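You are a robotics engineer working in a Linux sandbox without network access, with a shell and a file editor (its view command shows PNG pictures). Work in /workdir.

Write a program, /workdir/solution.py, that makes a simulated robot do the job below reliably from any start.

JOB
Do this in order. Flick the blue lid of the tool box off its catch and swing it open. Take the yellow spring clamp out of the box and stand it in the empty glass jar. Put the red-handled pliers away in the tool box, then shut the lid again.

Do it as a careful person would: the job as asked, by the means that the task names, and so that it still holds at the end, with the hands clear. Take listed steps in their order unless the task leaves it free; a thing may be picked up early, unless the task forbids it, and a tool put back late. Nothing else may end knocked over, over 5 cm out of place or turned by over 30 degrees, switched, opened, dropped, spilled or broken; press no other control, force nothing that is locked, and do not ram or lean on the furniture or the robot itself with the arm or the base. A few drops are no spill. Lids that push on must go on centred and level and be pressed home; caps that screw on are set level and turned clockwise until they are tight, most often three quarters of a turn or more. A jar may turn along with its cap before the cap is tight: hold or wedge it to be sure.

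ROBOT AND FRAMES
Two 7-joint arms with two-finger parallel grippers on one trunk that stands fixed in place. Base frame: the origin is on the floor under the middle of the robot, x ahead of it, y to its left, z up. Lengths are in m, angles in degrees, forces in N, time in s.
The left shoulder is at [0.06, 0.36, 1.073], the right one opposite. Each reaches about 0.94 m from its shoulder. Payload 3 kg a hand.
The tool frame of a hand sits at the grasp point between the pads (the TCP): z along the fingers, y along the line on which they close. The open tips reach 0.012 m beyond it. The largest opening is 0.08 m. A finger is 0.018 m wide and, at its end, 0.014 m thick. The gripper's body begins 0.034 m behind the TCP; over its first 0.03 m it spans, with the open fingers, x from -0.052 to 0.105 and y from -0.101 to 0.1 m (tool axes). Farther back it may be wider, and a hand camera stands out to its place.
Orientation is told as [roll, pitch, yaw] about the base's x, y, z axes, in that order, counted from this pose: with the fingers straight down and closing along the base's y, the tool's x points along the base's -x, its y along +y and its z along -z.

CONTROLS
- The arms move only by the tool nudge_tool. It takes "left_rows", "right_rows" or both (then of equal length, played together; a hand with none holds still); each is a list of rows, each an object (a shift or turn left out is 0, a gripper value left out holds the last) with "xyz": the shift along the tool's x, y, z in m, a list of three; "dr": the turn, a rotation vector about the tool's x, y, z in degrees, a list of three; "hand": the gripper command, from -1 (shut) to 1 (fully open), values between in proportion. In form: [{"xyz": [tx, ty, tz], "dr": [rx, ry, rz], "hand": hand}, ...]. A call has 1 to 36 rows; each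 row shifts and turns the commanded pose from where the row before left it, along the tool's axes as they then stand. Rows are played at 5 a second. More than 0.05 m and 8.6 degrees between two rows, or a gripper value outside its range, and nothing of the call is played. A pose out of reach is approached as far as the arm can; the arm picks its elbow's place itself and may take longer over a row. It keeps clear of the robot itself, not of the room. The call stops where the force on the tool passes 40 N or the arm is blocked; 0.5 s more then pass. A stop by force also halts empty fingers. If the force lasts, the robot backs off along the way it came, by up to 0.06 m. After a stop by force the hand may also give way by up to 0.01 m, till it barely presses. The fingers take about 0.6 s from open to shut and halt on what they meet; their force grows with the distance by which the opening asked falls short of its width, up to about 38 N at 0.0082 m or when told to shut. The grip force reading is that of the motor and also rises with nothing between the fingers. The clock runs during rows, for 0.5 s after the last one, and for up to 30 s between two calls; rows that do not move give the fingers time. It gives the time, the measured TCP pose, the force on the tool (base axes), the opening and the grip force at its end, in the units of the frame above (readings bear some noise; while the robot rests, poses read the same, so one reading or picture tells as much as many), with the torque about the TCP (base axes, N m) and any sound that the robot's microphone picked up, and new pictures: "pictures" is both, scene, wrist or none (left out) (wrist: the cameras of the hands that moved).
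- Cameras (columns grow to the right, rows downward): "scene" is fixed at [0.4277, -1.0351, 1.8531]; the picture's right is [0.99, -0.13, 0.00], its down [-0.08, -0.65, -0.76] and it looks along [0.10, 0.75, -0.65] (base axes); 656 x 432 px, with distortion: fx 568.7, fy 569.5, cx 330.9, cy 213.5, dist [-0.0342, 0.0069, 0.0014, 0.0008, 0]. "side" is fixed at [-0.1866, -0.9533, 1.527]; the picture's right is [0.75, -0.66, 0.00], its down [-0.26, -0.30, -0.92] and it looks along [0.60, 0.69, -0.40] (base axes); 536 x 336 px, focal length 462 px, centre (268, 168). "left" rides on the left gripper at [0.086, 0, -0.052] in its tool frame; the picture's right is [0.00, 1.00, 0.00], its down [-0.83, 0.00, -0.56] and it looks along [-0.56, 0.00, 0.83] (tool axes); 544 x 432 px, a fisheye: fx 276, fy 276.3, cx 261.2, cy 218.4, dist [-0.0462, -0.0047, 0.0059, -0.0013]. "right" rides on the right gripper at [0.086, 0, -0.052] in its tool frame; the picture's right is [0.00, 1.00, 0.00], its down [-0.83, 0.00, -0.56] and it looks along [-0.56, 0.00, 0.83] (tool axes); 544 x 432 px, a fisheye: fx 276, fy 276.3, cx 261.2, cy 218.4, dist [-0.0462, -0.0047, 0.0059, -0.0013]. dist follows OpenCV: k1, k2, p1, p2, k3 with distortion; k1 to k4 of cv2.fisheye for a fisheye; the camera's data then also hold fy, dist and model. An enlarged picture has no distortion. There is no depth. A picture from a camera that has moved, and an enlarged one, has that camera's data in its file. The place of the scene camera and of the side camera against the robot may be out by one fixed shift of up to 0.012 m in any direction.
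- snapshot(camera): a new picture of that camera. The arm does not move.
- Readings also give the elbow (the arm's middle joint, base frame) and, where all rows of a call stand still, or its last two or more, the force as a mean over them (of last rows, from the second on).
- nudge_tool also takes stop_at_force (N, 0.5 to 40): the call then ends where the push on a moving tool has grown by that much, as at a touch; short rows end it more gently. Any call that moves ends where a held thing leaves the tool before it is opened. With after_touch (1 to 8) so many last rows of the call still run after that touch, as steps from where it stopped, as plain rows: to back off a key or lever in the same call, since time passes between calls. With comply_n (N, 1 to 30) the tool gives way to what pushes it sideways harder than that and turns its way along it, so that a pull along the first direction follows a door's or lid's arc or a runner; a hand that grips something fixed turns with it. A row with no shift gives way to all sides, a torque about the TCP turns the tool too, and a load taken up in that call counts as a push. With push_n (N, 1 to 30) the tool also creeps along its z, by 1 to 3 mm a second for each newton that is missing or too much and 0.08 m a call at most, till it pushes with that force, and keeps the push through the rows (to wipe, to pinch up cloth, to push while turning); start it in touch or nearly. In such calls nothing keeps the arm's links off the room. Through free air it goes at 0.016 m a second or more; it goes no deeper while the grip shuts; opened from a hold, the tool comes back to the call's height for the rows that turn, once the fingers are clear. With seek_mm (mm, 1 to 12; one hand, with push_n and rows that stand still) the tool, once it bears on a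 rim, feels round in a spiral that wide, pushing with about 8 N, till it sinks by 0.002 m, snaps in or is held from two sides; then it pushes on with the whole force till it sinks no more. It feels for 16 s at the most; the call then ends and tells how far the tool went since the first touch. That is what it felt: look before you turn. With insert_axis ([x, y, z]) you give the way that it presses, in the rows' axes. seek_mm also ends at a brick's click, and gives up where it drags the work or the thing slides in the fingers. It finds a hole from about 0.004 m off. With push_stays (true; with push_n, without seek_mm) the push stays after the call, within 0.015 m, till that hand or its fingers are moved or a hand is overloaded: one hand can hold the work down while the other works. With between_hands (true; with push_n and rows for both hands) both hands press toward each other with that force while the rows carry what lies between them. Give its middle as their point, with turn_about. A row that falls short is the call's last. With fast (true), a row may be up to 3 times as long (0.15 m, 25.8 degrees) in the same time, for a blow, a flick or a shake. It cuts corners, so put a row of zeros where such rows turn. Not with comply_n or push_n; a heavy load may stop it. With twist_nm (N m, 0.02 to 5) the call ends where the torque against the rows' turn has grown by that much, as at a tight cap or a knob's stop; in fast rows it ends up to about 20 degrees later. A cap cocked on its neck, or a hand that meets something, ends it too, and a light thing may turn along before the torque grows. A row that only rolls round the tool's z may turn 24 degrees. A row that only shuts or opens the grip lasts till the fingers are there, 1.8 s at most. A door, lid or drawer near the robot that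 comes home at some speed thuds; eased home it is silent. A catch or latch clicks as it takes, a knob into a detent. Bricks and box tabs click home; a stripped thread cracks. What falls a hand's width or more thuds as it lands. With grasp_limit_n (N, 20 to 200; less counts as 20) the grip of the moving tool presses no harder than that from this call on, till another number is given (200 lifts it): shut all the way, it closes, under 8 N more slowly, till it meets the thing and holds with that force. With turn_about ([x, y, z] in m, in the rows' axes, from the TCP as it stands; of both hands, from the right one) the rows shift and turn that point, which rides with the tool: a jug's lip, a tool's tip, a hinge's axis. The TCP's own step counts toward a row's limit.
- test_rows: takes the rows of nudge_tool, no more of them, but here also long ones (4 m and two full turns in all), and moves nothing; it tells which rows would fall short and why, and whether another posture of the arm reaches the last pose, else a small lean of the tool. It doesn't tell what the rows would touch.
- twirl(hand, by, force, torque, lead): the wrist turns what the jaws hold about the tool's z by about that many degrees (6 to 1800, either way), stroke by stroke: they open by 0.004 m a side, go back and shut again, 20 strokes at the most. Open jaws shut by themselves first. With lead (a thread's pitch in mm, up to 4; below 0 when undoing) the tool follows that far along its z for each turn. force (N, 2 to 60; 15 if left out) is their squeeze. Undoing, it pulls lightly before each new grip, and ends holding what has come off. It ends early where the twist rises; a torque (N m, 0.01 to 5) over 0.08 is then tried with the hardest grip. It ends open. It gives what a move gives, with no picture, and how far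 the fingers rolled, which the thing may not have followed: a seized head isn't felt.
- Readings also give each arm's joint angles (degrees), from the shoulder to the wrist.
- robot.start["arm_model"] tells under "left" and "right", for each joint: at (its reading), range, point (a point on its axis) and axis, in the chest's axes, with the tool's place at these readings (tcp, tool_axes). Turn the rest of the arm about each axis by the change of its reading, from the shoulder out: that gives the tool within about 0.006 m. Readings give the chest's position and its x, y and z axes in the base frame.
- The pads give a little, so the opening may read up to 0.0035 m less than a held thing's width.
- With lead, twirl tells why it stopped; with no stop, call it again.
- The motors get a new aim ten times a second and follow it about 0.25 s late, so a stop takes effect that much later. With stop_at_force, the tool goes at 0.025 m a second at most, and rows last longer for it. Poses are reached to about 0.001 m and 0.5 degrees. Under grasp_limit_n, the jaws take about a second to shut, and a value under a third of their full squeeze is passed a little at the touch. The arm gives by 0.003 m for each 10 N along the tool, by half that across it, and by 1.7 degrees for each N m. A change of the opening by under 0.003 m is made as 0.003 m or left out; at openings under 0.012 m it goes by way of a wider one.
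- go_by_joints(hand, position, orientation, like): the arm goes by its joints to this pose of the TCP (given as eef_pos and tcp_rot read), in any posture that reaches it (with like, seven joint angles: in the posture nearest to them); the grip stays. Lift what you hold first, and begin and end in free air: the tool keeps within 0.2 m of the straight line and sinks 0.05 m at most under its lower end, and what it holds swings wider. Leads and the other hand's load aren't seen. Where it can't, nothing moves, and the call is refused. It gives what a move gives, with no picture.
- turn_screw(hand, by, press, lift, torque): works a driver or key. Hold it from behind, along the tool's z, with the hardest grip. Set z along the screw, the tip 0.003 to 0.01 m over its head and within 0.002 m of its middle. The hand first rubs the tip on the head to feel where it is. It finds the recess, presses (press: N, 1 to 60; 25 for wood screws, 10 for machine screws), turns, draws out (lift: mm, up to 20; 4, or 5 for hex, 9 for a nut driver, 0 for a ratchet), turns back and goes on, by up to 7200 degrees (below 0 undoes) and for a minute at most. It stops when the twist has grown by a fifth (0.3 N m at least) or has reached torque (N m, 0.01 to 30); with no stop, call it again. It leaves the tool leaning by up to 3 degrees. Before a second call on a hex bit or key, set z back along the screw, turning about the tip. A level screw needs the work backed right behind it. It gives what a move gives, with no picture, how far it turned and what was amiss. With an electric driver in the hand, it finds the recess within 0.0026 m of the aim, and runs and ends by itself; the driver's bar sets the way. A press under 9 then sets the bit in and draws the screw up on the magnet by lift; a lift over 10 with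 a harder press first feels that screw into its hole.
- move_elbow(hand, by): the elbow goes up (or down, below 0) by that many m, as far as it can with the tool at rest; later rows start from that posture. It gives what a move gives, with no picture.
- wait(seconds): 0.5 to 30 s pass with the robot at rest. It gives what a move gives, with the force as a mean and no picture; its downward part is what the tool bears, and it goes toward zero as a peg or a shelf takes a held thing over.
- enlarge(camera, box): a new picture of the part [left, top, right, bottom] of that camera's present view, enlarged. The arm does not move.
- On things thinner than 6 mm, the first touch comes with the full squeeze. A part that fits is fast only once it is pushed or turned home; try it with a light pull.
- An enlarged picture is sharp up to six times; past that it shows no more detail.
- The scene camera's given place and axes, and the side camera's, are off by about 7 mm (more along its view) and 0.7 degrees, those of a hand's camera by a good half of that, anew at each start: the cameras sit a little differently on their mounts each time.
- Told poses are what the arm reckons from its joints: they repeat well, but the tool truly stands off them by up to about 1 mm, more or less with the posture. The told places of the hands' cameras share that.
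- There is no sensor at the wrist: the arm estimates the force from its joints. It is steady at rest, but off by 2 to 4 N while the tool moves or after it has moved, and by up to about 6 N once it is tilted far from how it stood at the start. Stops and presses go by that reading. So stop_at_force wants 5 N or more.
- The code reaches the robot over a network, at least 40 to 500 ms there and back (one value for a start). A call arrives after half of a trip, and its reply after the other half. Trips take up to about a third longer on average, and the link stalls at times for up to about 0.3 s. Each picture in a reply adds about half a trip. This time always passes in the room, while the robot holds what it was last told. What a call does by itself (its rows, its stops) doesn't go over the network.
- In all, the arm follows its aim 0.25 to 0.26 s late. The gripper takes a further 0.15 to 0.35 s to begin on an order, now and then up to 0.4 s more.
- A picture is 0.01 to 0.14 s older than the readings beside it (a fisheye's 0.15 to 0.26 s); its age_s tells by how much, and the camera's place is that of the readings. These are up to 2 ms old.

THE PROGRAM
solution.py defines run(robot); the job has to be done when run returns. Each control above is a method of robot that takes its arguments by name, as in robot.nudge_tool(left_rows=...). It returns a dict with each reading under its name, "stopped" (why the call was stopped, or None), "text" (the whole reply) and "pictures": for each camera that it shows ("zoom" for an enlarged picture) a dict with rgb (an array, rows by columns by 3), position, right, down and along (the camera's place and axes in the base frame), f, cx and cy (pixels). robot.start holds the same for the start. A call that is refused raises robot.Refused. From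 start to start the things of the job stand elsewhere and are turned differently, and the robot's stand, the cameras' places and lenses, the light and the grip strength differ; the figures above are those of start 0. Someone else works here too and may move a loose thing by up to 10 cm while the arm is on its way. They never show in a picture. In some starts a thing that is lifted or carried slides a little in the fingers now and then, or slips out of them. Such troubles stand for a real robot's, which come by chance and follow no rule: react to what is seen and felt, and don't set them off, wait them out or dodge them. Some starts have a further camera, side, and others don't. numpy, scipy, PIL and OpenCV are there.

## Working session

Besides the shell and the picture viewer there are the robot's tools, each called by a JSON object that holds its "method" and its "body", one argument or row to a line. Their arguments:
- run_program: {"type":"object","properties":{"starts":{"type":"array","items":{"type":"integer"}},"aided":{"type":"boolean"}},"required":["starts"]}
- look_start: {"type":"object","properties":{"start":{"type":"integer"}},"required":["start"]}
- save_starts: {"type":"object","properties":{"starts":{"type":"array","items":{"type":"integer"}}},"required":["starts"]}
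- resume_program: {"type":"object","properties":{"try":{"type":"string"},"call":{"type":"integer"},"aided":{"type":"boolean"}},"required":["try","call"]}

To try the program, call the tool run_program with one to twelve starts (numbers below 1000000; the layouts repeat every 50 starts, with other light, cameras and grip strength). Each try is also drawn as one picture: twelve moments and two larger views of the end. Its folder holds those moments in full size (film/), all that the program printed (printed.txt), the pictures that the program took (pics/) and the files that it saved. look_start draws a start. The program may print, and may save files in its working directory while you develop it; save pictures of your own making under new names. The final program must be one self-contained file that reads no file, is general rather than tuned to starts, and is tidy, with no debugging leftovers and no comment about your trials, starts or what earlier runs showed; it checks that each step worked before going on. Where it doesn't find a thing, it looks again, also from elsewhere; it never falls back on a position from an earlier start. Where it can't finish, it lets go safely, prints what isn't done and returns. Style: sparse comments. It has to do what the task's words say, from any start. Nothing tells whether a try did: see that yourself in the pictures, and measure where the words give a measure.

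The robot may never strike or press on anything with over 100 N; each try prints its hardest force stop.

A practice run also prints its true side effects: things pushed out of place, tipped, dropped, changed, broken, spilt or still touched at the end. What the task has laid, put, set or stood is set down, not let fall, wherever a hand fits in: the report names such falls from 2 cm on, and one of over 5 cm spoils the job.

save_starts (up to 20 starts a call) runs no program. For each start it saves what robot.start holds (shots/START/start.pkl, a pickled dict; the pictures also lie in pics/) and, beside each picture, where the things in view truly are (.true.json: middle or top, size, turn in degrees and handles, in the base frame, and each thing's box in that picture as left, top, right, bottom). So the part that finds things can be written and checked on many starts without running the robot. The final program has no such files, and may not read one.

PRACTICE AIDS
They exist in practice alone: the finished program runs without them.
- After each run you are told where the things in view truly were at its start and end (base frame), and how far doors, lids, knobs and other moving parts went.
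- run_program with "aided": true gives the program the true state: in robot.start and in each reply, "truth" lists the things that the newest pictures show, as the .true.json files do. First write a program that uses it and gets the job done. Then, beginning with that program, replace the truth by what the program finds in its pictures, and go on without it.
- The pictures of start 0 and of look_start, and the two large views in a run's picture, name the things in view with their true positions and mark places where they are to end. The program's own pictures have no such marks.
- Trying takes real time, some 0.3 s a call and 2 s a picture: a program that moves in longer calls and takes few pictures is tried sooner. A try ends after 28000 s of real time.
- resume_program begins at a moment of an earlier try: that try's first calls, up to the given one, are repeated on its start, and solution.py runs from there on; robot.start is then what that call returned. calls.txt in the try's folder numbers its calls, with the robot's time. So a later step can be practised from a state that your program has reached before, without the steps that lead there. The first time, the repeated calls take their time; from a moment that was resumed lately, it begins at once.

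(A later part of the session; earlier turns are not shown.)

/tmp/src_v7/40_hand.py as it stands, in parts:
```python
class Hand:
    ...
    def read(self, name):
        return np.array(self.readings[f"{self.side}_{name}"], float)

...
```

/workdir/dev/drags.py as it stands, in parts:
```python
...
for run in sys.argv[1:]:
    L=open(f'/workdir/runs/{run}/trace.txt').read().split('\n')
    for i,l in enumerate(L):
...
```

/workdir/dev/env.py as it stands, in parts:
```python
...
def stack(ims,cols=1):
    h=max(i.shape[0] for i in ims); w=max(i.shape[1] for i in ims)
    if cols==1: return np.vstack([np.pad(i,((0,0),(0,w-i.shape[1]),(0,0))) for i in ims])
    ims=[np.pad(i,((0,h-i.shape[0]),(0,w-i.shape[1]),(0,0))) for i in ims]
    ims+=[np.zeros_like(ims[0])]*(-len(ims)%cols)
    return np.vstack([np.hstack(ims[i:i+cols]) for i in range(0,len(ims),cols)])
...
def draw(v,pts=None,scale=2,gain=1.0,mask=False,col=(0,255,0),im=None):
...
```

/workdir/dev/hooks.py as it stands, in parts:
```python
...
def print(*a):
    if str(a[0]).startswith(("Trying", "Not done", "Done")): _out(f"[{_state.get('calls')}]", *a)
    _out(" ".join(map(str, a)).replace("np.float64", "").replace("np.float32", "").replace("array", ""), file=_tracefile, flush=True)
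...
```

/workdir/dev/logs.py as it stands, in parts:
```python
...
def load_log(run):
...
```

```bash
cd /workdir && grep -l "left the tool" runs/*/trace.txt | while read f; do grep -H -B1 "left the tool" $f | sed -e 's/runs\///; s/\/trace.txt//; s/q \[[^]]*\]//; s/; the commanded.*//' | cut -c1-215; echo; done | tail -120
```

```text
036_start25:[39] nudge right t=64.3 [0.6982, -0.0007, 0.84] [0.1, 0.1, -0.2] F [0.1, -1.3, 0.0] op 0.0668 10.6  stopped in row 4 (right hand): the held thing left the tool
--
036_start25-[72] nudge left t=120.0 [0.606, 0.5239, 0.8365] [0.0, -19.9, 96.5] F [1.5, -0.3, 1.6] op 0.0484 28.1 
036_start25:[73] nudge left t=122.3 [0.6101, 0.4846, 0.9551] [-0.3, -19.9, 96.6] F [0.4, 0.4, -0.6] op 0.0308 0.0  stopped in row 10 (left hand): the held thing left the tool

036_start26-[35] nudge right t=67.3 [0.6591, 0.1184, 0.8397] [-0.2, -9.9, -10.2] F [0.4, -0.6, -0.4] op 0.08 0.1 
036_start26:[36] nudge right t=69.0 [0.659, 0.1185, 0.8395] [-0.1, -9.9, -10.2] F [0.9, -1.4, -0.8] op 0.0672 10.3  stopped in row 4 (right hand): the held thing left the tool

036_start28-[33] nudge right t=59.1 [0.7457, -0.001, 0.8397] [0.1, 0.2, -0.1] F [-0.3, -1.8, 1.0] op 0.0799 0.0 
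036_start28:[34] nudge right t=60.9 [0.7457, -0.001, 0.8395] [0.1, 0.2, -0.2] F [-0.4, -2.1, 1.1] op 0.0724 9.1  stopped in row 4 (right hand): the held thing left the tool
036_start28:[35] nudge right t=61.4 [0.7457, -0.001, 0.8395] [0.1, 0.2, -0.3] F [-0.4, -1.8, 1.3] op 0.0683 9.6  stopped in row 1 (right hand): the held thing left the tool

036_start29-[42] nudge right t=78.7 [0.6973, 0.0015, 0.84] [-0.2, -0.2, -0.5] F [-1.9, 1.8, 0.4] op 0.0796 0.1 
036_start29:[43] nudge right t=80.2 [0.6969, 0.0022, 0.8399] [0.0, 0.2, -0.5] F [-1.0, 1.3, 0.1] op 0.0684 9.7  stopped in row 4 (right hand): the held thing left the tool

037_start30-[41] nudge right t=69.6 [0.6473, 0.0, 0.8399] [0.1, 0.2, 0.0] F [-1.2, 0.2, 0.9] op 0.0798 0.1 
037_start30:[42] nudge right t=71.2 [0.6473, -0.0001, 0.8398] [0.1, 0.2, 0.4] F [-1.6, -0.2, 1.0] op 0.0675 10.1  stopped in row 3 (right hand): the held thing left the tool

037_start31-[39] nudge right t=79.3 [0.6958, 0.0016, 0.8397] [0.0, 0.0, 1.0] F [0.1, -0.3, 0.6] op 0.08 0.0 
037_start31:[40] nudge right t=80.9 [0.6963, 0.0013, 0.8397] [0.0, 0.0, 1.0] F [0.5, -0.1, 0.6] op 0.0686 9.9  stopped in row 4 (right hand): the held thing left the tool

037_start32-[33] nudge right t=62.4 [0.6962, 0.0499, 0.8392] [0.0, 0.2, 0.1] F [-0.6, -0.4, 0.4] op 0.0801 0.1 
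037_start32:[34] nudge right t=63.7 [0.6965, 0.0497, 0.8392] [0.0, 0.2, 0.1] F [-0.2, -0.5, -0.4] op 0.0661 10.8  stopped in row 4 (right hand): the held thing left the tool

037_start33-[50] nudge right t=93.4 [0.7613, 0.0626, 0.8396] [0.1, -9.8, 18.0] F [1.1, 0.3, -1.3] op 0.08 0.1 
037_start33:[51] nudge right t=95.2 [0.7612, 0.0631, 0.84] [0.1, -9.9, 18.0] F [1.0, 0.2, -1.4] op 0.0642 10.5  stopped in row 4 (right hand): the held thing left the tool
037_start33:[52] nudge right t=96.0 [0.7612, 0.0631, 0.8399] [0.2, -9.9, 18.0] F [0.9, -0.1, -0.5] op 0.062 11.3  stopped in row 1 (right hand): the held thing left the tool
037_start33:[53] nudge right t=96.9 [0.7611, 0.0636, 0.8499] [0.2, -10.0, 18.0] F [0.1, 1.2, -3.3] op 0.0688 9.8  stopped in row 1 (right hand): the held thing left the tool

037_start34-[39] nudge right t=72.3 [0.699, 0.0006, 0.8395] [0.0, 0.0, 0.0] F [0.0, -1.2, -0.2] op 0.0799 0.0 
037_start34:[40] nudge right t=74.2 [0.6991, 0.0007, 0.8398] [0.1, 0.0, 0.2] F [0.3, -0.6, 0.2] op 0.0677 9.8  stopped in row 3 (right hand): the held thing left the tool

037_start35-[32] nudge right t=69.9 [0.6958, 0.0477, 0.8397] [-0.1, 0.1, -0.7] F [-0.7, 1.3, 0.3] op 0.0798 0.1 
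037_start35:[33] nudge right t=71.4 [0.6958, 0.0477, 0.8398] [-0.2, 0.0, -0.7] F [0.0, 0.8, 0.4] op 0.0692 9.9  stopped in row 4 (right hand): the held thing left the tool

037_start36-[39] nudge right t=73.8 [0.7123, 0.073, 0.839] [0.1, -9.8, 11.5] F [-0.9, -0.2, -0.6] op 0.08 0.1 
037_start36:[40] nudge right t=75.5 [0.7123, 0.0729, 0.8394] [0.1, -9.8, 11.5] F [-1.1, -0.3, -1.1] op 0.0647 9.9  stopped in row 4 (right hand): the held thing left the tool
037_start36:[41] nudge right t=76.8 [0.7123, 0.0729, 0.8393] [0.2, -9.8, 11.5] F [-1.2, -0.7, -0.8] op 0.0675 9.7  stopped in row 2 (right hand): the held thing left the tool

037_start38-[38] nudge right t=81.7 [0.7499, -0.0014, 0.8396] [0.0, 0.0, 0.2] F [-0.7, 1.1, 1.7] op 0.0798 0.0 
037_start38:[39] nudge right t=83.6 [0.75, -0.0014, 0.8397] [0.0, -0.1, 0.6] F [-0.6, 1.4, 1.7] op 0.0673 10.8  stopped in row 3 (right hand): the held thing left the tool

038_start40-[36] nudge right t=62.9 [0.6977, -0.0008, 0.8397] [0.0, 0.1, -0.5] F [-0.7, 1.7, 0.4] op 0.0797 0.2 
038_start40:[37] nudge right t=64.3 [0.698, -0.0013, 0.8397] [0.0, 0.1, -0.5] F [-0.7, 1.6, 0.3] op 0.0672 10.5  stopped in row 4 (right hand): the held thing left the tool

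038_start41-[32] nudge right t=65.0 [0.7463, 0.0006, 0.8405] [-0.1, 0.3, 0.1] F [0.3, -0.6, -2.2] op 0.0799 0.0 
038_start41:[33] nudge right t=66.5 [0.7464, 0.0005, 0.8404] [-0.1, 0.3, 0.1] F [0.1, -0.9, -2.1] op 0.0677 10.2  stopped in row 4 (right hand): the held thing left the tool

038_start42-[32] nudge right t=62.7 [0.6974, -0.0021, 0.8398] [-0.1, 0.0, -0.2] F [-1.7, 0.5, -0.7] op 0.0799 0.1 
038_start42:[33] nudge right t=64.1 [0.6976, -0.002, 0.84] [-0.1, 0.0, -0.2] F [-1.4, 0.9, -0.6] op 0.0688 10.0  stopped in row 4 (right hand): the held thing left the tool

038_start44-[33] nudge right t=67.8 [0.6486, 0.0513, 0.8402] [0.2, 0.0, -0.4] F [-1.8, -0.5, 0.4] op 0.08 0.2 
038_start44:[34] nudge right t=69.2 [0.6486, 0.0514, 0.8401] [0.2, 0.0, 0.1] F [-2.3, -0.1, -0.2] op 0.0688 9.9  stopped in row 4 (right hand): the held thing left the tool

038_start46-[32] nudge right t=57.9 [0.6993, -0.0005, 0.8404] [-0.3, -0.1, 0.4] F [-1.2, -0.5, -1.3] op 0.0799 0.1 
038_start46:[33] nudge right t=59.3 [0.7003, -0.0004, 0.8401] [-0.3, -0.1, 0.4] F [-1.0, -0.8, -0.8] op 0.0647 10.7  stopped in row 3 (right hand): the held thing left the tool

038_start47-[35] nudge right t=59.4 [0.6993, -0.0025, 0.84] [0.1, 0.0, 0.2] F [-2.1, 0.4, 1.0] op 0.0797 0.0 
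038_start47:[36] nudge right t=60.6 [0.6995, -0.0027, 0.8398] [0.2, 0.0, 0.1] F [-2.2, 0.3, 1.2] op 0.0674 10.1  stopped in row 4 (right hand): the held thing left the tool

038_start48-[32] nudge right t=67.0 [0.6982, -0.0028, 0.8409] [0.1, 0.0, 0.3] F [-0.9, -0.4, -0.7] op 0.0798 0.1 
038_start48:[33] nudge right t=68.4 [0.6981, -0.0028, 0.8406] [0.1, 0.0, 0.2] F [-1.0, -0.5, -0.8] op 0.072 8.7  stopped in row 2 (right hand): the held thing left the tool
038_start48:[34] nudge right t=69.6 [0.698, -0.0028, 0.8406] [0.2, 0.0, 0.2] F [-0.9, -0.6, -0.5] op 0.0703 12.6  stopped in row 2 (right hand): the held thing left the tool
038_start48:[35] nudge right t=70.5 [0.6977, -0.0029, 0.8494] [0.2, 0.0, 0.2] F [0.2, -0.3, -1.8] op 0.0689 9.4  stopped in row 1 (right hand): the held thing left the tool

038_start49-[32] nudge right t=60.2 [0.6991, -0.0005, 0.8398] [-0.2, -0.1, 0.7] F [-1.3, 1.4, 0.6] op 0.0796 0.0 
038_start49:[33] nudge right t=61.6 [0.6992, -0.0004, 0.8405] [-0.2, -0.2, 0.7] F [-1.3, 1.9, 0.1] op 0.0686 9.2  stopped in row 4 (right hand): the held thing left the tool

042_start62-[32] nudge right t=61.5 [0.6976, -0.0028, 0.84] [0.0, 0.2, -0.7] F [-2.4, 1.2, 2.7] op 0.0798 0.1 
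042_start62:[33] nudge right t=63.2 [0.6977, -0.0027, 0.8399] [0.1, 0.2, -0.8] F [-2.1, 1.0, 2.9] op 0.0688 9.6  stopped in row 3 (right hand): the held thing left the tool

042_start68-[39] nudge right t=79.2 [0.6491, -0.0016, 0.8401] [0.0, 0.2, 0.1] F [0.0, -0.4, 0.5] op 0.0799 0.2 
042_start68:[40] nudge right t=81.1 [0.6491, -0.0014, 0.8403] [0.0, 0.2, 0.0] F [0.2, -0.3, 0.6] op 0.069 9.8  stopped in row 4 (right hand): the held thing left the tool

042_start69-[33] nudge right t=74.5 [0.7473, 0.0004, 0.8396] [0.0, 0.2, 0.2] F [0.2, 0.6, -0.5] op 0.0799 0.1 
042_start69:[34] nudge right t=76.2 [0.747, 0.0006, 0.8394] [0.0, 0.2, 0.2] F [0.1, 0.0, -0.7] op 0.0691 9.6  stopped in row 4 (right hand): the held thing left the tool

042_start83-[33] nudge right t=65.9 [0.7485, -0.0006, 0.8391] [0.1, -0.1, 0.0] F [-1.4, -0.1, -2.1] op 0.08 0.1 
042_start83:[34] nudge right t=72.5 [0.7485, -0.0007, 0.8391] [0.0, -0.1, -0.1] F [-1.5, -0.2, -1.8] op 0.0643 10.8  stopped in row 4 (right hand): the held thing left the tool
042_start83:[35] nudge right t=73.6 [0.7485, -0.0007, 0.8391] [0.1, -0.1, -0.1] F [-1.5, -0.7, -1.6] op 0.0679 9.8  stopped in row 2 (right hand): the held thing left the tool

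042_start87-[32] nudge right t=63.9 [0.7492, -0.0035, 0.8394] [0.0, -0.1, 0.2] F [-0.3, 1.3, -1.0] op 0.08 0.0 
042_start87:[33] nudge right t=65.6 [0.7496, -0.0034, 0.8398] [0.0, -0.1, 0.2] F [-0.2, 1.5, -0.7] op 0.0688 9.8  stopped in row 4 (right hand): the held thing left the tool

042_start93-[46] nudge right t=85.4 [0.5286, -0.4592, 0.8399] [-0.3, 0.0, -44.8] F [-0.7, -0.4, -1.1] op 0.08 0.1 
042_start93:[47] nudge right t=86.8 [0.5285, -0.4592, 0.8398] [-0.4, -0.1, -44.7] F [-0.9, -0.3, -0.8] op 0.069 9.5  stopped in row 4 (right hand): the held thing left the tool

042_start95-[34] nudge right t=64.4 [0.699, -0.0023, 0.8396] [0.1, -0.2, 0.2] F [-0.8, -0.3, -0.9] op 0.0799 0.0 
042_start95:[35] nudge right t=66.0 [0.6989, -0.0024, 0.8401] [0.1, -0.2, 0.2] F [-1.0, 1.7, -0.7] op 0.0691 9.5  stopped in row 4 (right hand): the held thing left the tool
--
042_start95-   travel left [ 92.  61. -96. 148. 107.  54. -83.] False
042_start95:[148] nudge left t=297.8 [0.6248, 0.4104, 0.9716] [2.0, -26.6, 50.3] F [-0.5, -2.7, 1.7] op 0.031 0.0  stopped in row 17 (left hand): the held thing left the tool
--
042_start95-[158] nudge left t=315.1 [0.6067, 0.4062, 0.8347] [-0.2, 0.0, 51.5] F [0.9, 0.0, 4.3] op 0.0482 29.9 
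042_start95:[159] nudge left t=317.6 [0.6069, 0.4063, 0.9726] [0.0, 0.2, 51.5] F [-2.0, -0.5, 0.2] op 0.0304 0.1  heard: thud stopped in row 10 (left hand): the held thing left the tool

043_start102-[33] nudge right t=76.0 [0.6978, 0.0001, 0.8401] [0.0, 0.3, -0.3] F [-0.3, 1.0, -1.4] op 0.0799 0.0 
043_start102:[34] nudge right t=82.4 [0.6974, 0.0002, 0.8405] [0.0, 0.2, -0.4] F [-0.5, 0.8, -1.0] op 0.0649 10.8  stopped in row 4 (right hand): the held thing left the tool
043_start102:[35] nudge right t=83.6 [0.6975, 0.0002, 0.8404] [0.0, 0.2, -0.4] F [-0.5, 0.6, -0.9] op 0.0677 10.5  stopped in row 2 (right hand): the held thing left the tool
--
043_start102-[81] nudge left t=193.0 [0.6211, 0.3251, 0.8341] [0.1, 0.0, 2.8] F [0.2, -0.1, 3.5] op 0.0483 20.6 
043_start102:[82] nudge left t=195.5 [0.6198, 0.3249, 0.9572] [0.1, -0.2, 2.8] F [0.2, -0.8, -0.2] op 0.033 0.1  heard: thud stopped in row 9 (left hand): the held thing left the tool

043_start112-[35] nudge right t=64.5 [0.6979, -0.0017, 0.8399] [0.0, 0.0, -0.3] F [0.8, 0.3, 0.3] op 0.08 0.1 
043_start112:[36] nudge right t=65.6 [0.6979, -0.0019, 0.8399] [0.1, 0.0, -0.4] F [0.9, 0.3, 0.5] op 0.0706 9.6  stopped in row 2 (right hand): the held thing left the tool
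043_start112:[37] nudge right t=66.6 [0.6979, -0.002, 0.8399] [0.1, 0.0, -0.4] F [1.1, 0.2, 0.5] op 0.075 6.0  stopped in row 2 (right hand): the held thing left the tool
043_start112:[38] nudge right t=67.5 [0.6979, -0.0014, 0.8685] [0.1, -0.1, -0.4] F [0.0, -0.4, -0.5] op 0.0671 10.3  stopped in row 3 (right hand): the held thing left the tool

043_start119-[38] nudge right t=75.5 [0.7457, -0.0016, 0.8393] [-0.1, 0.2, 0.2] F [-1.4, -0.3, -0.9] op 0.0798 0.0 
043_start119:[39] nudge right t=76.8 [0.7457, -0.0016, 0.8394] [-0.2, 0.1, 0.2] F [-1.4, -0.4, -1.0] op 0.068 9.5  stopped in row 4 (right hand): the held thing left the tool
--
043_start119-[94] nudge left t=191.1 [0.6906, 0.2862, 0.8348] [0.2, -10.3, -37.2] F [-1.0, -0.6, 1.5] op 0.0498 45.2 
043_start119:[95] nudge left t=192.5 [0.6905, 0.2858, 0.8863] [0.0, -10.0, -37.2] F [0.4, -0.8, -0.1] op 0.0384 0.1  stopped in row 5 (left hand): the held thing left the tool

043_start145-[32] nudge right t=63.0 [0.7007, -0.0031, 0.8399] [-0.2, 0.0, -0.6] F [1.3, -1.6, -1.3] op 0.0798 0.1 
043_start145:[33] nudge right t=64.7 [0.7005, -0.003, 0.8397] [-0.2, 0.0, -0.6] F [1.2, -1.2, -1.3] op 0.0678 9.8  stopped in row 4 (right hand): the held thing left the tool
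--
043_start145-== lay_down
043_start145:[90] nudge left t=182.0 [0.6695, 0.0002, 0.9306] [-0.1, 0.3, -44.2] F [-2.1, 1.3, 1.7] op 0.0382 0.0  stopped in row 21 (left hand): the held thing left the tool
```

View /workdir/runs/043_start145/film.png

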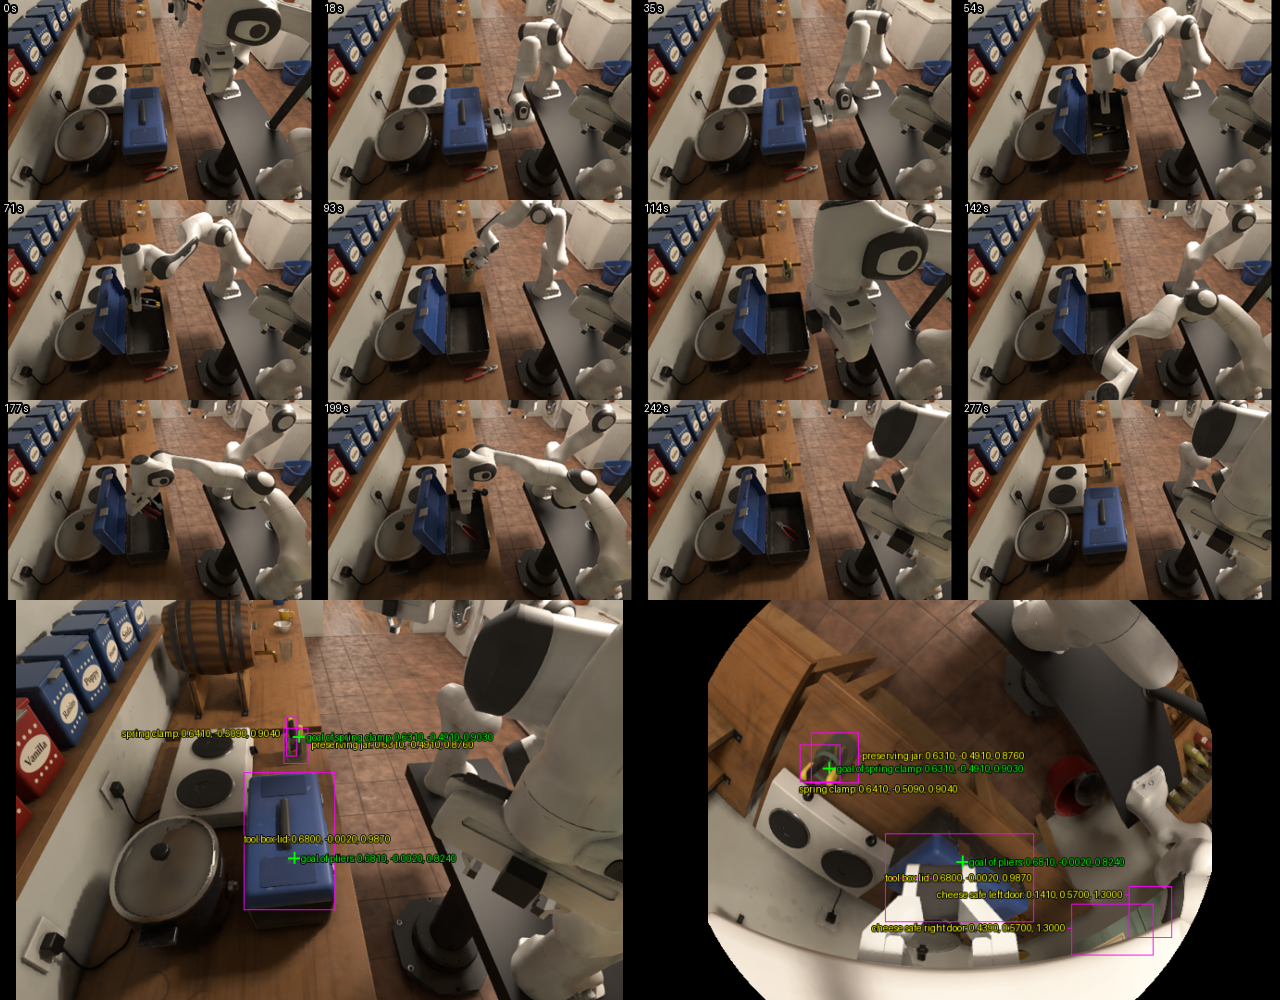

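```bash
cd /workdir && cat dev/logs.py dev/env.py; ls runs/043_start145 runs/043_start145/pics | head -80; cat runs/043_start145/calls.txt | sed -n 85,95p | cut -c1-300
```

```text
exec(open('/workdir/dev/env.py').read())
def load_log(run):
    d=glob.glob(f'/workdir/runs/{run}*')[0] if not run.startswith('/') else run
    L=pickle.load(open(d+'/log.pkl','rb')); V={}; C=[]
    for e in L:
        if e[0]=='view':
            i=e[2]; p=dict(i['picture']); p['rgb']=cv2.imdecode(p['rgb'],1)
            v=View(p,i['mount']); v.mask_gripper(i['pose'],i['opening']); v.pose=i['pose']; v.truth=i['truth']; v.opening=i['opening']; v.picture=p; v.mount=i['mount']; v.side=i['side']; V[e[1]]=v
        else: C.append(e)
    return V,C
def true_box(T):
    l=T['tool box lid']; ax=l['axis']; yaw=np.degrees(np.arctan2(-ax[0],ax[1])); c=place([*l['pivot'][:2],yaw],[-0.106,0,0])
    return np.array([*c[:2],yaw]),l['now']
import pickle,json,glob,sys,time
for f in sorted(glob.glob('/workdir/src/[0-8]*.py')): exec(compile(open(f).read(),f,'exec'))
np.set_printoptions(precision=4,suppress=True,linewidth=200)
def loadpic(path):
    p=json.load(open(path.replace('.png','.json'))); p['rgb']=cv2.imread(path)[...,::-1].copy(); return p
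def start(s): return pickle.load(open(f'/workdir/shots/{s}/start.pkl','rb'))
def mounts(s):
    st=start(s); return {h:find_mount(st['pictures'][h],st[h+'_opening'])[0] for h in HANDS}
def rect(v,o,ex,ey,ru,rv,res,gain=1,step=0.01):
    us=np.arange(ru[0],ru[1],res*np.sign(ru[1]-ru[0])); vs=np.arange(rv[0],rv[1],res*np.sign(rv[1]-rv[0]))
    g=np.array(o)+us[None,:,None]*np.array(ex)+vs[:,None,None]*np.array(ey)
    uv=v.project(g).astype(np.float32)
    im=cv2.remap(v.rgb,uv[...,0],uv[...,1],cv2.INTER_CUBIC)
    im=np.clip(255*(im[...,::-1]/255.*gain)**0.7,0,255).astype(np.uint8).copy()
    U=[(i,a) for a in np.arange(-1,1.5,step) for i in [np.abs(us-a).argmin()] if abs(us[i]-a)<res]
    V=[(i,a) for a in np.arange(-1,1.5,step) for i in [np.abs(vs-a).argmin()] if abs(vs[i]-a)<res]
    for i,a in U:
        cv2.putText(im,'%d'%round(a*1000),(int(i)-10,12),0,0.33,(0,255,255))
        for j,b in V: im[j,i]=(0,255,255)
    for j,b in V: cv2.putText(im,'%d'%round(b*1000),(1,int(j)+4),0,0.33,(0,255,255))
    return im
def stack(ims,cols=1):
    h=max(i.shape[0] for i in ims); w=max(i.shape[1] for i in ims)
    if cols==1: return np.vstack([np.pad(i,((0,0),(0,w-i.shape[1]),(0,0))) for i in ims])
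    ims=[np.pad(i,((0,h-i.shape[0]),(0,w-i.shape[1]),(0,0))) for i in ims]
    ims+=[np.zeros_like(ims[0])]*(-len(ims)%cols)
    return np.vstack([np.hstack(ims[i:i+cols]) for i in range(0,len(ims),cols)])
def tool_pose(view):
    """tool pose from the told camera place"""
    R=view.axes.T@CAMERA_AXES
    u,_,v=np.linalg.svd(R); R=u@v
    return view.position-R@CAMERA_PLACE,R
_m={}
def wview(path,s,opening=0.08):
    h='left' if 'left' in path else 'right'
    if s not in _m: _m[s]=mounts(s)
    p=loadpic(path); pose=tool_pose(View(p)); v=View(p,_m[s][h]); v.mask_gripper(pose,opening); v.pose=pose; return v
def draw(v,pts=None,scale=2,gain=1.0,mask=False,col=(0,255,0),im=None):
    if im is None:
        im=np.clip(255*(v.rgb[...,::-1]/255.*gain)**0.7,0,255).astype(np.uint8)
        if mask: im=(im*(0.5+0.5*v.open[...,None])).astype(np.uint8)
        im=cv2.resize(im,None,fx=scale,fy=scale,interpolation=cv2.INTER_CUBIC)
    if pts is not None:
        for u in v.project(np.reshape(pts,(-1,3))):
            if np.abs(u).max()<2000: cv2.circle(im,tuple(((u+0.5)*scale-0.5).round().astype(int).tolist()),1,col,-1)
    return im
def things(s,cam='scene'):
    d=json.load(open(f'/workdir/shots/{s}/pics/000_{cam}.true.json'))
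    L=d if isinstance(d,list) else [v for v in d.values() if isinstance(v,list)][0]
    return {t['name']:t for t in L}
def all_things(s):
    T={}
    for cam in ('side','scene','left','right'):
        try: T.update(things(s,cam))
        except FileNotFoundError: pass
    return T
def start_box(s):
    l=all_things(s)['tool box lid']; ax=l['axis']; yaw=np.degrees(np.arctan2(-ax[0],ax[1])); c=place([*l['pivot'][:2],yaw],[-0.106,0,0]); return np.array([*c[:2],yaw])
runs/043_start145:
calls.txt
film
film.png
log.pkl
pics
printed.txt
solution.py
trace.txt

runs/043_start145/pics:
000_left.json
000_left.png
000_right.json
000_right.png
000_scene.json
000_scene.png
000_side.json
000_side.png
001_right.json
001_right.png
002_left.json
002_left.png
008_right.json
008_right.png
016_right.json
016_right.png
020_right.json
020_right.png
030_right.json
030_right.png
033_right.json
033_right.png
035_right.json
035_right.png
037_right.json
037_right.png
046_right.json
046_right.png
050_right.json
050_right.png
053_right.json
053_right.png
057_right.json
057_right.png
070_right.json
070_right.png
078_left.json
078_left.png
086_left.json
086_left.png
088_left.json
088_left.png
095_left.json
095_left.png
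099_left.json
099_left.png
101_left.json
101_left.png
107_left.json
107_left.png
109_left.json
109_left.png
112_left.json
112_left.png
117_left.json
117_left.png
119_left.json
119_left.png
121_left.json
121_left.png
124_left.json
124_left.png
127_left.json
127_left.png
129_left.json
129_left.png
135_left.json
135_left.png
137_left.json
85 168.7 s snapshot
86 174.2 s nudge_tool
87 174.3 s snapshot
88 177.0 s nudge_tool
89 177.1 s snapshot
90 182.0 s nudge_tool
91 184.1 s nudge_tool
92 187.6 s nudge_tool
93 187.8 s snapshot
94 191.1 s nudge_tool
95 191.2 s snapshot
```

```bash
cd /workdir && cat > dev/grips.py <<'E'
import re,glob,sys
num=lambda s:[float(x) for x in re.findall(r'-?\d+\.?\d*(?:e-?\d+)?',s)]
for f in sorted(sum([glob.glob(f'/workdir/runs/{p}*/trace.txt') for p in sys.argv[1:]],[])):
    L=open(f).read().split('\n')
    try: i0=L.index('== stow_pliers')
    except ValueError: continue
    pushed=False
    for i in range(i0,len(L)):
        l=L[i]
        if l in('== push_aside','== draw_aside'): pushed=True
        if 'nudge' in l and ' op ' in l:
            op=num(l.split(' op ')[1])[:2]; P=num(l.split('t=')[1])
            prev=next((x for x in L[i-1::-1] if ' op ' in x),'')
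            if 0.04<op[0]<0.056 and num(prev.split(' op ')[1])[0]>0.07 and P[3]<0.86:
                nx=next(x for x in L[i+1:] if ' op ' in x); o2=num(nx.split(' op ')[1])[:2]
                fh=[x for x in L[i+1:i+8] if '_held' in x][:2]
                s=' '.join(str([round(v,4) for v in num(x.split("']",1)[1])][:5]) for x in fh)
                print(f.split('/')[-2],'P' if pushed else '-',l.split()[0],l.split()[2][0],'z',P[3],'rot',P[4:7],'F',P[7:10],'op',op,'->',o2,'SLIP' if 'left the tool' in nx else '',s)
E
python dev/grips.py 036 037 038 042 043 | cut -c1-250
```

```text
036_start18 - [94] l z 0.8362 rot [-0.1, -15.1, 46.9] F [-2.7, -2.1, 0.8] op [0.0477, 33.4] -> [0.0477, 33.7]  [0.0162, 0.0003, -0.0009, 33.0, 1.125] [-0.001, 0.0003, 0.008, 17.5163, -0.2412]
036_start20 - [87] l z 0.8365 rot [0.2, -20.1, 64.4] F [-0.1, 1.5, 0.8] op [0.0494, 43.8] -> [0.0494, 43.8]  [0.0058, -0.0002, 0.0086, -159.2519, 4.1866] [0.0061, 0.0015, 0.0067, -161.7613, 7.2953]
036_start21 - [69] l z 0.8335 rot [0.2, 0.1, 85.1] F [1.2, 0.2, 2.4] op [0.0483, 44.1] -> [0.0483, 43.1]  [-0.001, -0.0, 0.008, -179.5, -1.5] [0.0008, -0.0002, 0.0042, 179.5822, -0.9155]
036_start23 - [68] l z 0.8336 rot [-0.1, 0.0, 75.3] F [-1.2, -1.1, 0.7] op [0.0479, 34.8] -> [0.0479, 34.7]  [0.0033, -0.0, 0.0069, 2.0, 0.0] [-0.001, 0.0004, 0.0069, 1.4179, 0.5683]
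036_start24 - [68] l z 0.8362 rot [0.1, -14.9, 66.3] F [-0.3, -0.6, 0.1] op [0.0485, 26.6] -> [0.0485, 26.8]  [0.0043, -0.0, 0.0099, -163.25, 1.3125] [0.006, -0.0005, 0.0041, -164.5565, -0.2871]
036_start25 - [72] l z 0.8365 rot [0.0, -19.9, 96.5] F [1.5, -0.3, 1.6] op [0.0484, 28.1] -> [0.0308, 0.0] SLIP 
036_start25 - [97] l z 0.8352 rot [-0.4, -5.0, 52.6] F [-0.2, -0.5, 3.3] op [0.0484, 28.0] -> [0.0484, 28.3]  [-0.0005, -0.0, 0.0081, -174.25, -1.5] [-0.0001, 0.0, 0.0049, -174.5395, -0.3219]
036_start26 - [71] l z 0.8364 rot [0.1, -20.1, 145.1] F [-0.6, -1.9, 1.1] op [0.048, 37.8] -> [0.048, 36.9]  [0.0061, -0.0001, 0.0081, -161.0, 1.5] [0.0068, -0.0021, 0.0066, -155.3214, -1.3798]
036_start27 - [65] l z 0.834 rot [0.1, 0.1, 92.4] F [-1.5, -0.5, 0.3] op [0.0483, 34.8] -> [0.0483, 34.4]  [0.0006, -0.0, 0.008, -177.25, 0.5625] [0.0029, 0.0005, 0.005, 179.0017, -0.1499]
036_start28 - [69] l z 0.8361 rot [0.1, -20.1, 119.4] F [1.1, -1.7, -2.2] op [0.0479, 24.9] -> [0.0479, 25.1]  [0.0035, -0.0, 0.0068, 22.75, -0.9375] [0.0011, 0.0009, 0.0076, 21.8399, -0.469]
036_start29 - [75] l z 0.8337 rot [0.1, 0.2, 30.5] F [-0.5, 0.9, 0.1] op [0.0479, 43.4] -> [0.0479, 43.7]  [0.009, 0.0002, 0.0058, 3.0, 1.5] [-0.001, 0.0001, 0.0047, 2.2866, 0.242]
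037_start30 - [74] l z 0.8339 rot [-0.1, 0.2, -77.7] F [0.2, 0.0, -0.2] op [0.0483, 22.1] -> [0.0483, 21.4]  [-0.0013, 0.0, 0.0082, 179.75, 0.375] [0.0008, 0.0003, 0.0046, 179.5542, 0.0474]
037_start31 - [75] l z 0.8364 rot [-0.1, 15.1, -5.2] F [1.7, 0.3, -0.4] op [0.048, 32.9] -> [0.048, 32.9]  [-0.0005, 0.0, 0.0096, -14.0, 0.375] [-0.0049, 0.0005, 0.0086, -13.8667, 0.149]
037_start32 - [66] l z 0.8329 rot [0.1, -0.1, -3.0] F [-0.9, 1.3, -0.4] op [0.0479, 24.4] -> [0.0479, 23.7]  [0.0015, 0.0, 0.006, -178.5, -0.75] [0.0029, 0.0005, 0.0026, 178.9985, -0.0555]
037_start33 - [89] l z 0.8359 rot [0.0, 14.9, -19.1] F [0.3, -1.1, 0.6] op [0.0484, 38.9] -> [0.0484, 38.8]  [-0.0049, -0.0, 0.0092, 169.75, -0.5625] [-0.0015, -0.0012, 0.0054, 164.0442, 0.1784]
037_start34 - [77] l z 0.8339 rot [0.0, 0.2, 128.1] F [1.7, -1.4, 2.5] op [0.0482, 35.1] -> [0.0482, 34.5]  [0.0006, -0.0, 0.0082, -177.75, 1.125] [0.0016, -0.0005, 0.0034, -179.6287, -0.5262]
037_start35 - [65] l z 0.8339 rot [0.0, -0.2, 52.4] F [-0.1, -0.7, 0.6] op [0.0482, 33.8] -> [0.0482, 34.2]  [0.0015, 0.0, 0.007, -179.25, -1.875] [0.0018, 0.0013, 0.0033, -179.5864, 0.7833]
037_start36 - [75] l z 0.8339 rot [-0.2, 0.2, 9.4] F [0.9, -3.5, 2.1] op [0.0484, 21.0] -> [0.0484, 20.6]  [0.0095, 0.0001, 0.0065, 1.25, 0.75] [-0.0004, -0.0005, 0.0056, 1.5282, 0.1345]
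037_start37 - [67] l z 0.8335 rot [-0.2, 0.0, -59.4] F [0.4, 1.1, 0.8] op [0.0484, 26.9] -> [0.0484, 26.6]  [-0.0015, -0.0, 0.0075, -178.5, -0.75] [0.0015, 0.0002, 0.0026, 179.6587, 0.2279]
037_start38 - [77] l z 0.8345 rot [-0.2, 0.1, 87.5] F [-1.3, 0.0, 2.0] op [0.0484, 22.0] -> [0.0484, 21.9]  [0.0005, -0.0, 0.007, -178.0, 1.3125] [0.002, 0.0015, 0.0034, 179.6679, 0.8831]
038_start39 - [70] l z 0.8341 rot [-0.2, -0.1, 1.6] F [1.6, -0.2, 0.6] op [0.0481, 33.4] -> [0.0481, 34.2]  [-0.001, -0.0, 0.008, -178.75, -1.5] [0.0022, 0.0007, 0.0035, 179.9114, -0.2489]
038_start40 - [72] l z 0.8356 rot [0.0, 15.0, -7.8] F [-1.2, -1.2, 0.5] op [0.0483, 23.2] -> [0.0483, 22.9]  [-0.0031, -0.0, 0.01, 166.75, -0.5625] [-0.0002, 0.0003, 0.0062, 162.9305, 0.2519]
038_start41 - [67] l z 0.8341 rot [0.1, -0.2, -23.6] F [-1.3, -2.1, 1.6] op [0.0482, 35.7] -> [0.0482, 35.6]  [0.0008, -0.0, 0.009, -178.25, 0.0] [0.0015, 0.0007, 0.0055, 179.8168, 0.33]
038_start42 - [69] l z 0.8356 rot [-0.1, -4.9, 40.7] F [1.1, -0.7, -0.8] op [0.0479, 35.8] -> [0.0479, 35.9]  [0.0025, -0.0, 0.0085, -174.5, 0.75] [0.0027, -0.0001, 0.0042, -175.2645, 0.0341]
038_start44 - [78] l z 0.836 rot [0.0, -10.0, -76.1] F [0.4, 0.9, -0.2] op [0.0483, 32.5] -> [0.0483, 32.4]  [0.0042, -0.0001, 0.008, -158.75, 2.0625] [0.0041, -0.0015, 0.0115, -160.2349, 1.2541]
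038_start46 - [66] l z 0.8346 rot [0.2, -0.1, 41.5] F [-1.4, -0.9, -0.9] op [0.0483, 22.0] -> [0.0483, 21.6]  [0.0018, 0.0, 0.0074, -177.0, -1.125] [0.0032, -0.0006, 0.0043, 179.5906, -0.5318]
038_start47 - [70] l z 0.835 rot [0.0, -4.8, 57.4] F [-2.1, 0.5, 0.3] op [0.0483, 35.1] -> [0.0483, 34.6]  [0.0017, 0.0, 0.0074, -174.75, -1.875] [0.0026, 0.0012, 0.0048, -174.2464, 0.5254]
038_start48 - [80] l z 0.834 rot [0.1, -0.1, 38.5] F [-0.2, 2.7, -0.1] op [0.0482, 39.2] -> [0.0482, 39.0]  [0.0185, 0.0005, -0.0014, 29.0, 1.5] [-0.0018, 0.001, 0.0065, 1.7117, 0.0926]
038_start49 - [66] l z 0.835 rot [0.1, 0.0, 91.0] F [-1.2, 2.4, -0.4] op [0.0484, 31.1] -> [0.0484, 30.9]  [0.0005, -0.0, 0.0085, -179.0, 0.0] [0.0007, -0.0008, 0.0048, -179.5972, -0.2514]
042_start52 P [87] l z 0.8341 rot [0.1, -5.0, -49.1] F [-0.2, -2.0, 1.4] op [0.0486, 22.8] -> [0.0486, 23.1]  [0.0089, 0.0003, 0.0068, 4.75, 2.25] [0.003, -0.0017, 0.0061, 5.4507, 0.6166]
042_start62 P [79] l z 0.8356 rot [-0.2, -5.0, -51.1] F [-0.1, 1.5, -0.2] op [0.0481, 44.1] -> [0.0481, 43.5]  [0.0047, 0.0, 0.0048, 15.25, 0.375] [0.0005, -0.0024, 0.0055, 14.4888, 0.0276]
042_start68 - [75] l z 0.8374 rot [-0.3, 44.0, -146.9] F [0.3, 0.9, -0.4] op [0.0482, 37.3] -> [0.0482, 38.0]  [-0.008, 0.0, 0.0081, 134.0, 0.75] [-0.0064, -0.0003, 0.0079, 134.2502, 0.3901]
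042_start68 - [99] l z 0.8337 rot [-0.2, 0.0, -30.4] F [-1.0, 0.2, -1.1] op [0.0482, 37.8] -> [0.0482, 38.1]  [0.0027, 0.0, 0.0068, -0.0, 0.5625] [-0.0022, -0.0, 0.0036, 1.9674, 0.7338]
042_start69 P [187] l z 0.8352 rot [-0.2, -0.1, 52.2] F [1.9, -1.1, -0.4] op [0.0481, 41.8] -> [0.0481, 42.2]  [0.0011, 0.0, 0.0077, -177.75, -0.5625] [0.0025, -0.0009, 0.0044, 179.7371, -0.1757]
042_start83 - [72] l z 0.8351 rot [0.1, 4.9, -19.4] F [-0.3, 0.1, 1.5] op [0.0483, 21.1] -> [0.0482, 20.2]  [-0.0017, -0.0, 0.0095, -177.25, -0.1875] [0.0013, -0.0002, 0.0056, 173.6669, -0.6594]
042_start87 - [74] l z 0.8346 rot [0.0, 0.2, -69.3] F [2.5, -0.7, 2.6] op [0.0493, 43.5] -> [0.0493, 43.1]  [-0.0033, 0.0001, 0.0082, 179.5, 1.5] [-0.0018, -0.0, 0.0048, 178.8382, 1.5177]
042_start95 P [140] l z 0.8364 rot [-0.1, -15.3, -46.9] F [-1.5, 0.5, 4.2] op [0.0502, 30.2] -> [0.05, 29.5]  [-0.0075, 0.0015, 0.0119, 29.6472, -8.1798] [-0.0068, 0.0035, 0.0076, 37.14, -8.3658]
042_start95 P [158] l z 0.8347 rot [-0.2, 0.0, 51.5] F [0.9, 0.0, 4.3] op [0.0482, 29.9] -> [0.0304, 0.1] SLIP 
042_start95 P [172] l z 0.8343 rot [0.0, 0.1, 53.3] F [-2.6, 0.1, 4.5] op [0.0482, 30.3] -> [0.0482, 29.3]  [0.0069, 0.0, 0.0082, 2.75, 0.375] [0.0001, 0.0005, 0.0067, 1.6244, 0.4495]
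043_start102 P [81] l z 0.8341 rot [0.1, 0.0, 2.8] F [0.2, -0.1, 3.5] op [0.0483, 20.6] -> [0.033, 0.1] SLIP 
043_start102 P [92] l z 0.8341 rot [0.1, 0.0, -5.7] F [0.1, 0.3, 1.6] op [0.0479, 20.8] -> [0.0479, 20.4]  [0.0086, 0.0002, 0.0074, 2.5, 1.3125] [0.0014, 0.0006, 0.0056, 1.7997, 0.2377]
043_start112 P [87] l z 0.8333 rot [-0.1, 0.3, 38.1] F [-1.0, -1.0, 0.9] op [0.0484, 23.1] -> [0.0484, 23.7]  [0.0095, 0.0, 0.0067, 2.0, 0.1875] [-0.0015, -0.0002, 0.0061, 1.5572, -0.8135]
043_start119 P [94] l z 0.8348 rot [0.2, -10.3, -37.2] F [-1.0, -0.6, 1.5] op [0.0498, 45.2] -> [0.0384, 0.1] SLIP 
043_start119 P [105] l z 0.8354 rot [-0.2, -5.0, -45.5] F [1.2, -1.2, 1.6] op [0.049, 44.4] -> [0.049, 44.6]  [0.0024, -0.0001, 0.0087, -171.76, 3.984] [0.0044, 0.0003, 0.006, -175.2117, 5.8832]
043_start145 P [83] l z 0.8353 rot [0.0, -0.2, -150.6] F [0.0, 0.8, 1.9] op [0.049, 35.6] -> [0.0482, 34.0]  [-0.0027, 0.0001, 0.0127, -175.5, 0.9375] [-0.0025, -0.0001, 0.0101, 179.7542, 1.7488]
043_start145 P [107] l z 0.8389 rot [-0.1, 0.0, -37.7] F [0.0, -2.2, 4.6] op [0.0506, 34.7] -> [0.0506, 34.8]  [0.0003, 0.0, 0.0082, -177.4862, -6.803] [0.0024, -0.0014, 0.0047, 179.9358, -10.0508]
```

```bash
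cd /workdir && python - <<'E'
exec(open('dev/logs.py').read())
V,C=load_log('043_start145')
ims=[draw(V[k],scale=2)[200:800,200:900] for k in (20,21,23,30)]
cv2.imwrite('pics/slip145.png',stack(ims,2))
E
```

```text
(no output)
```

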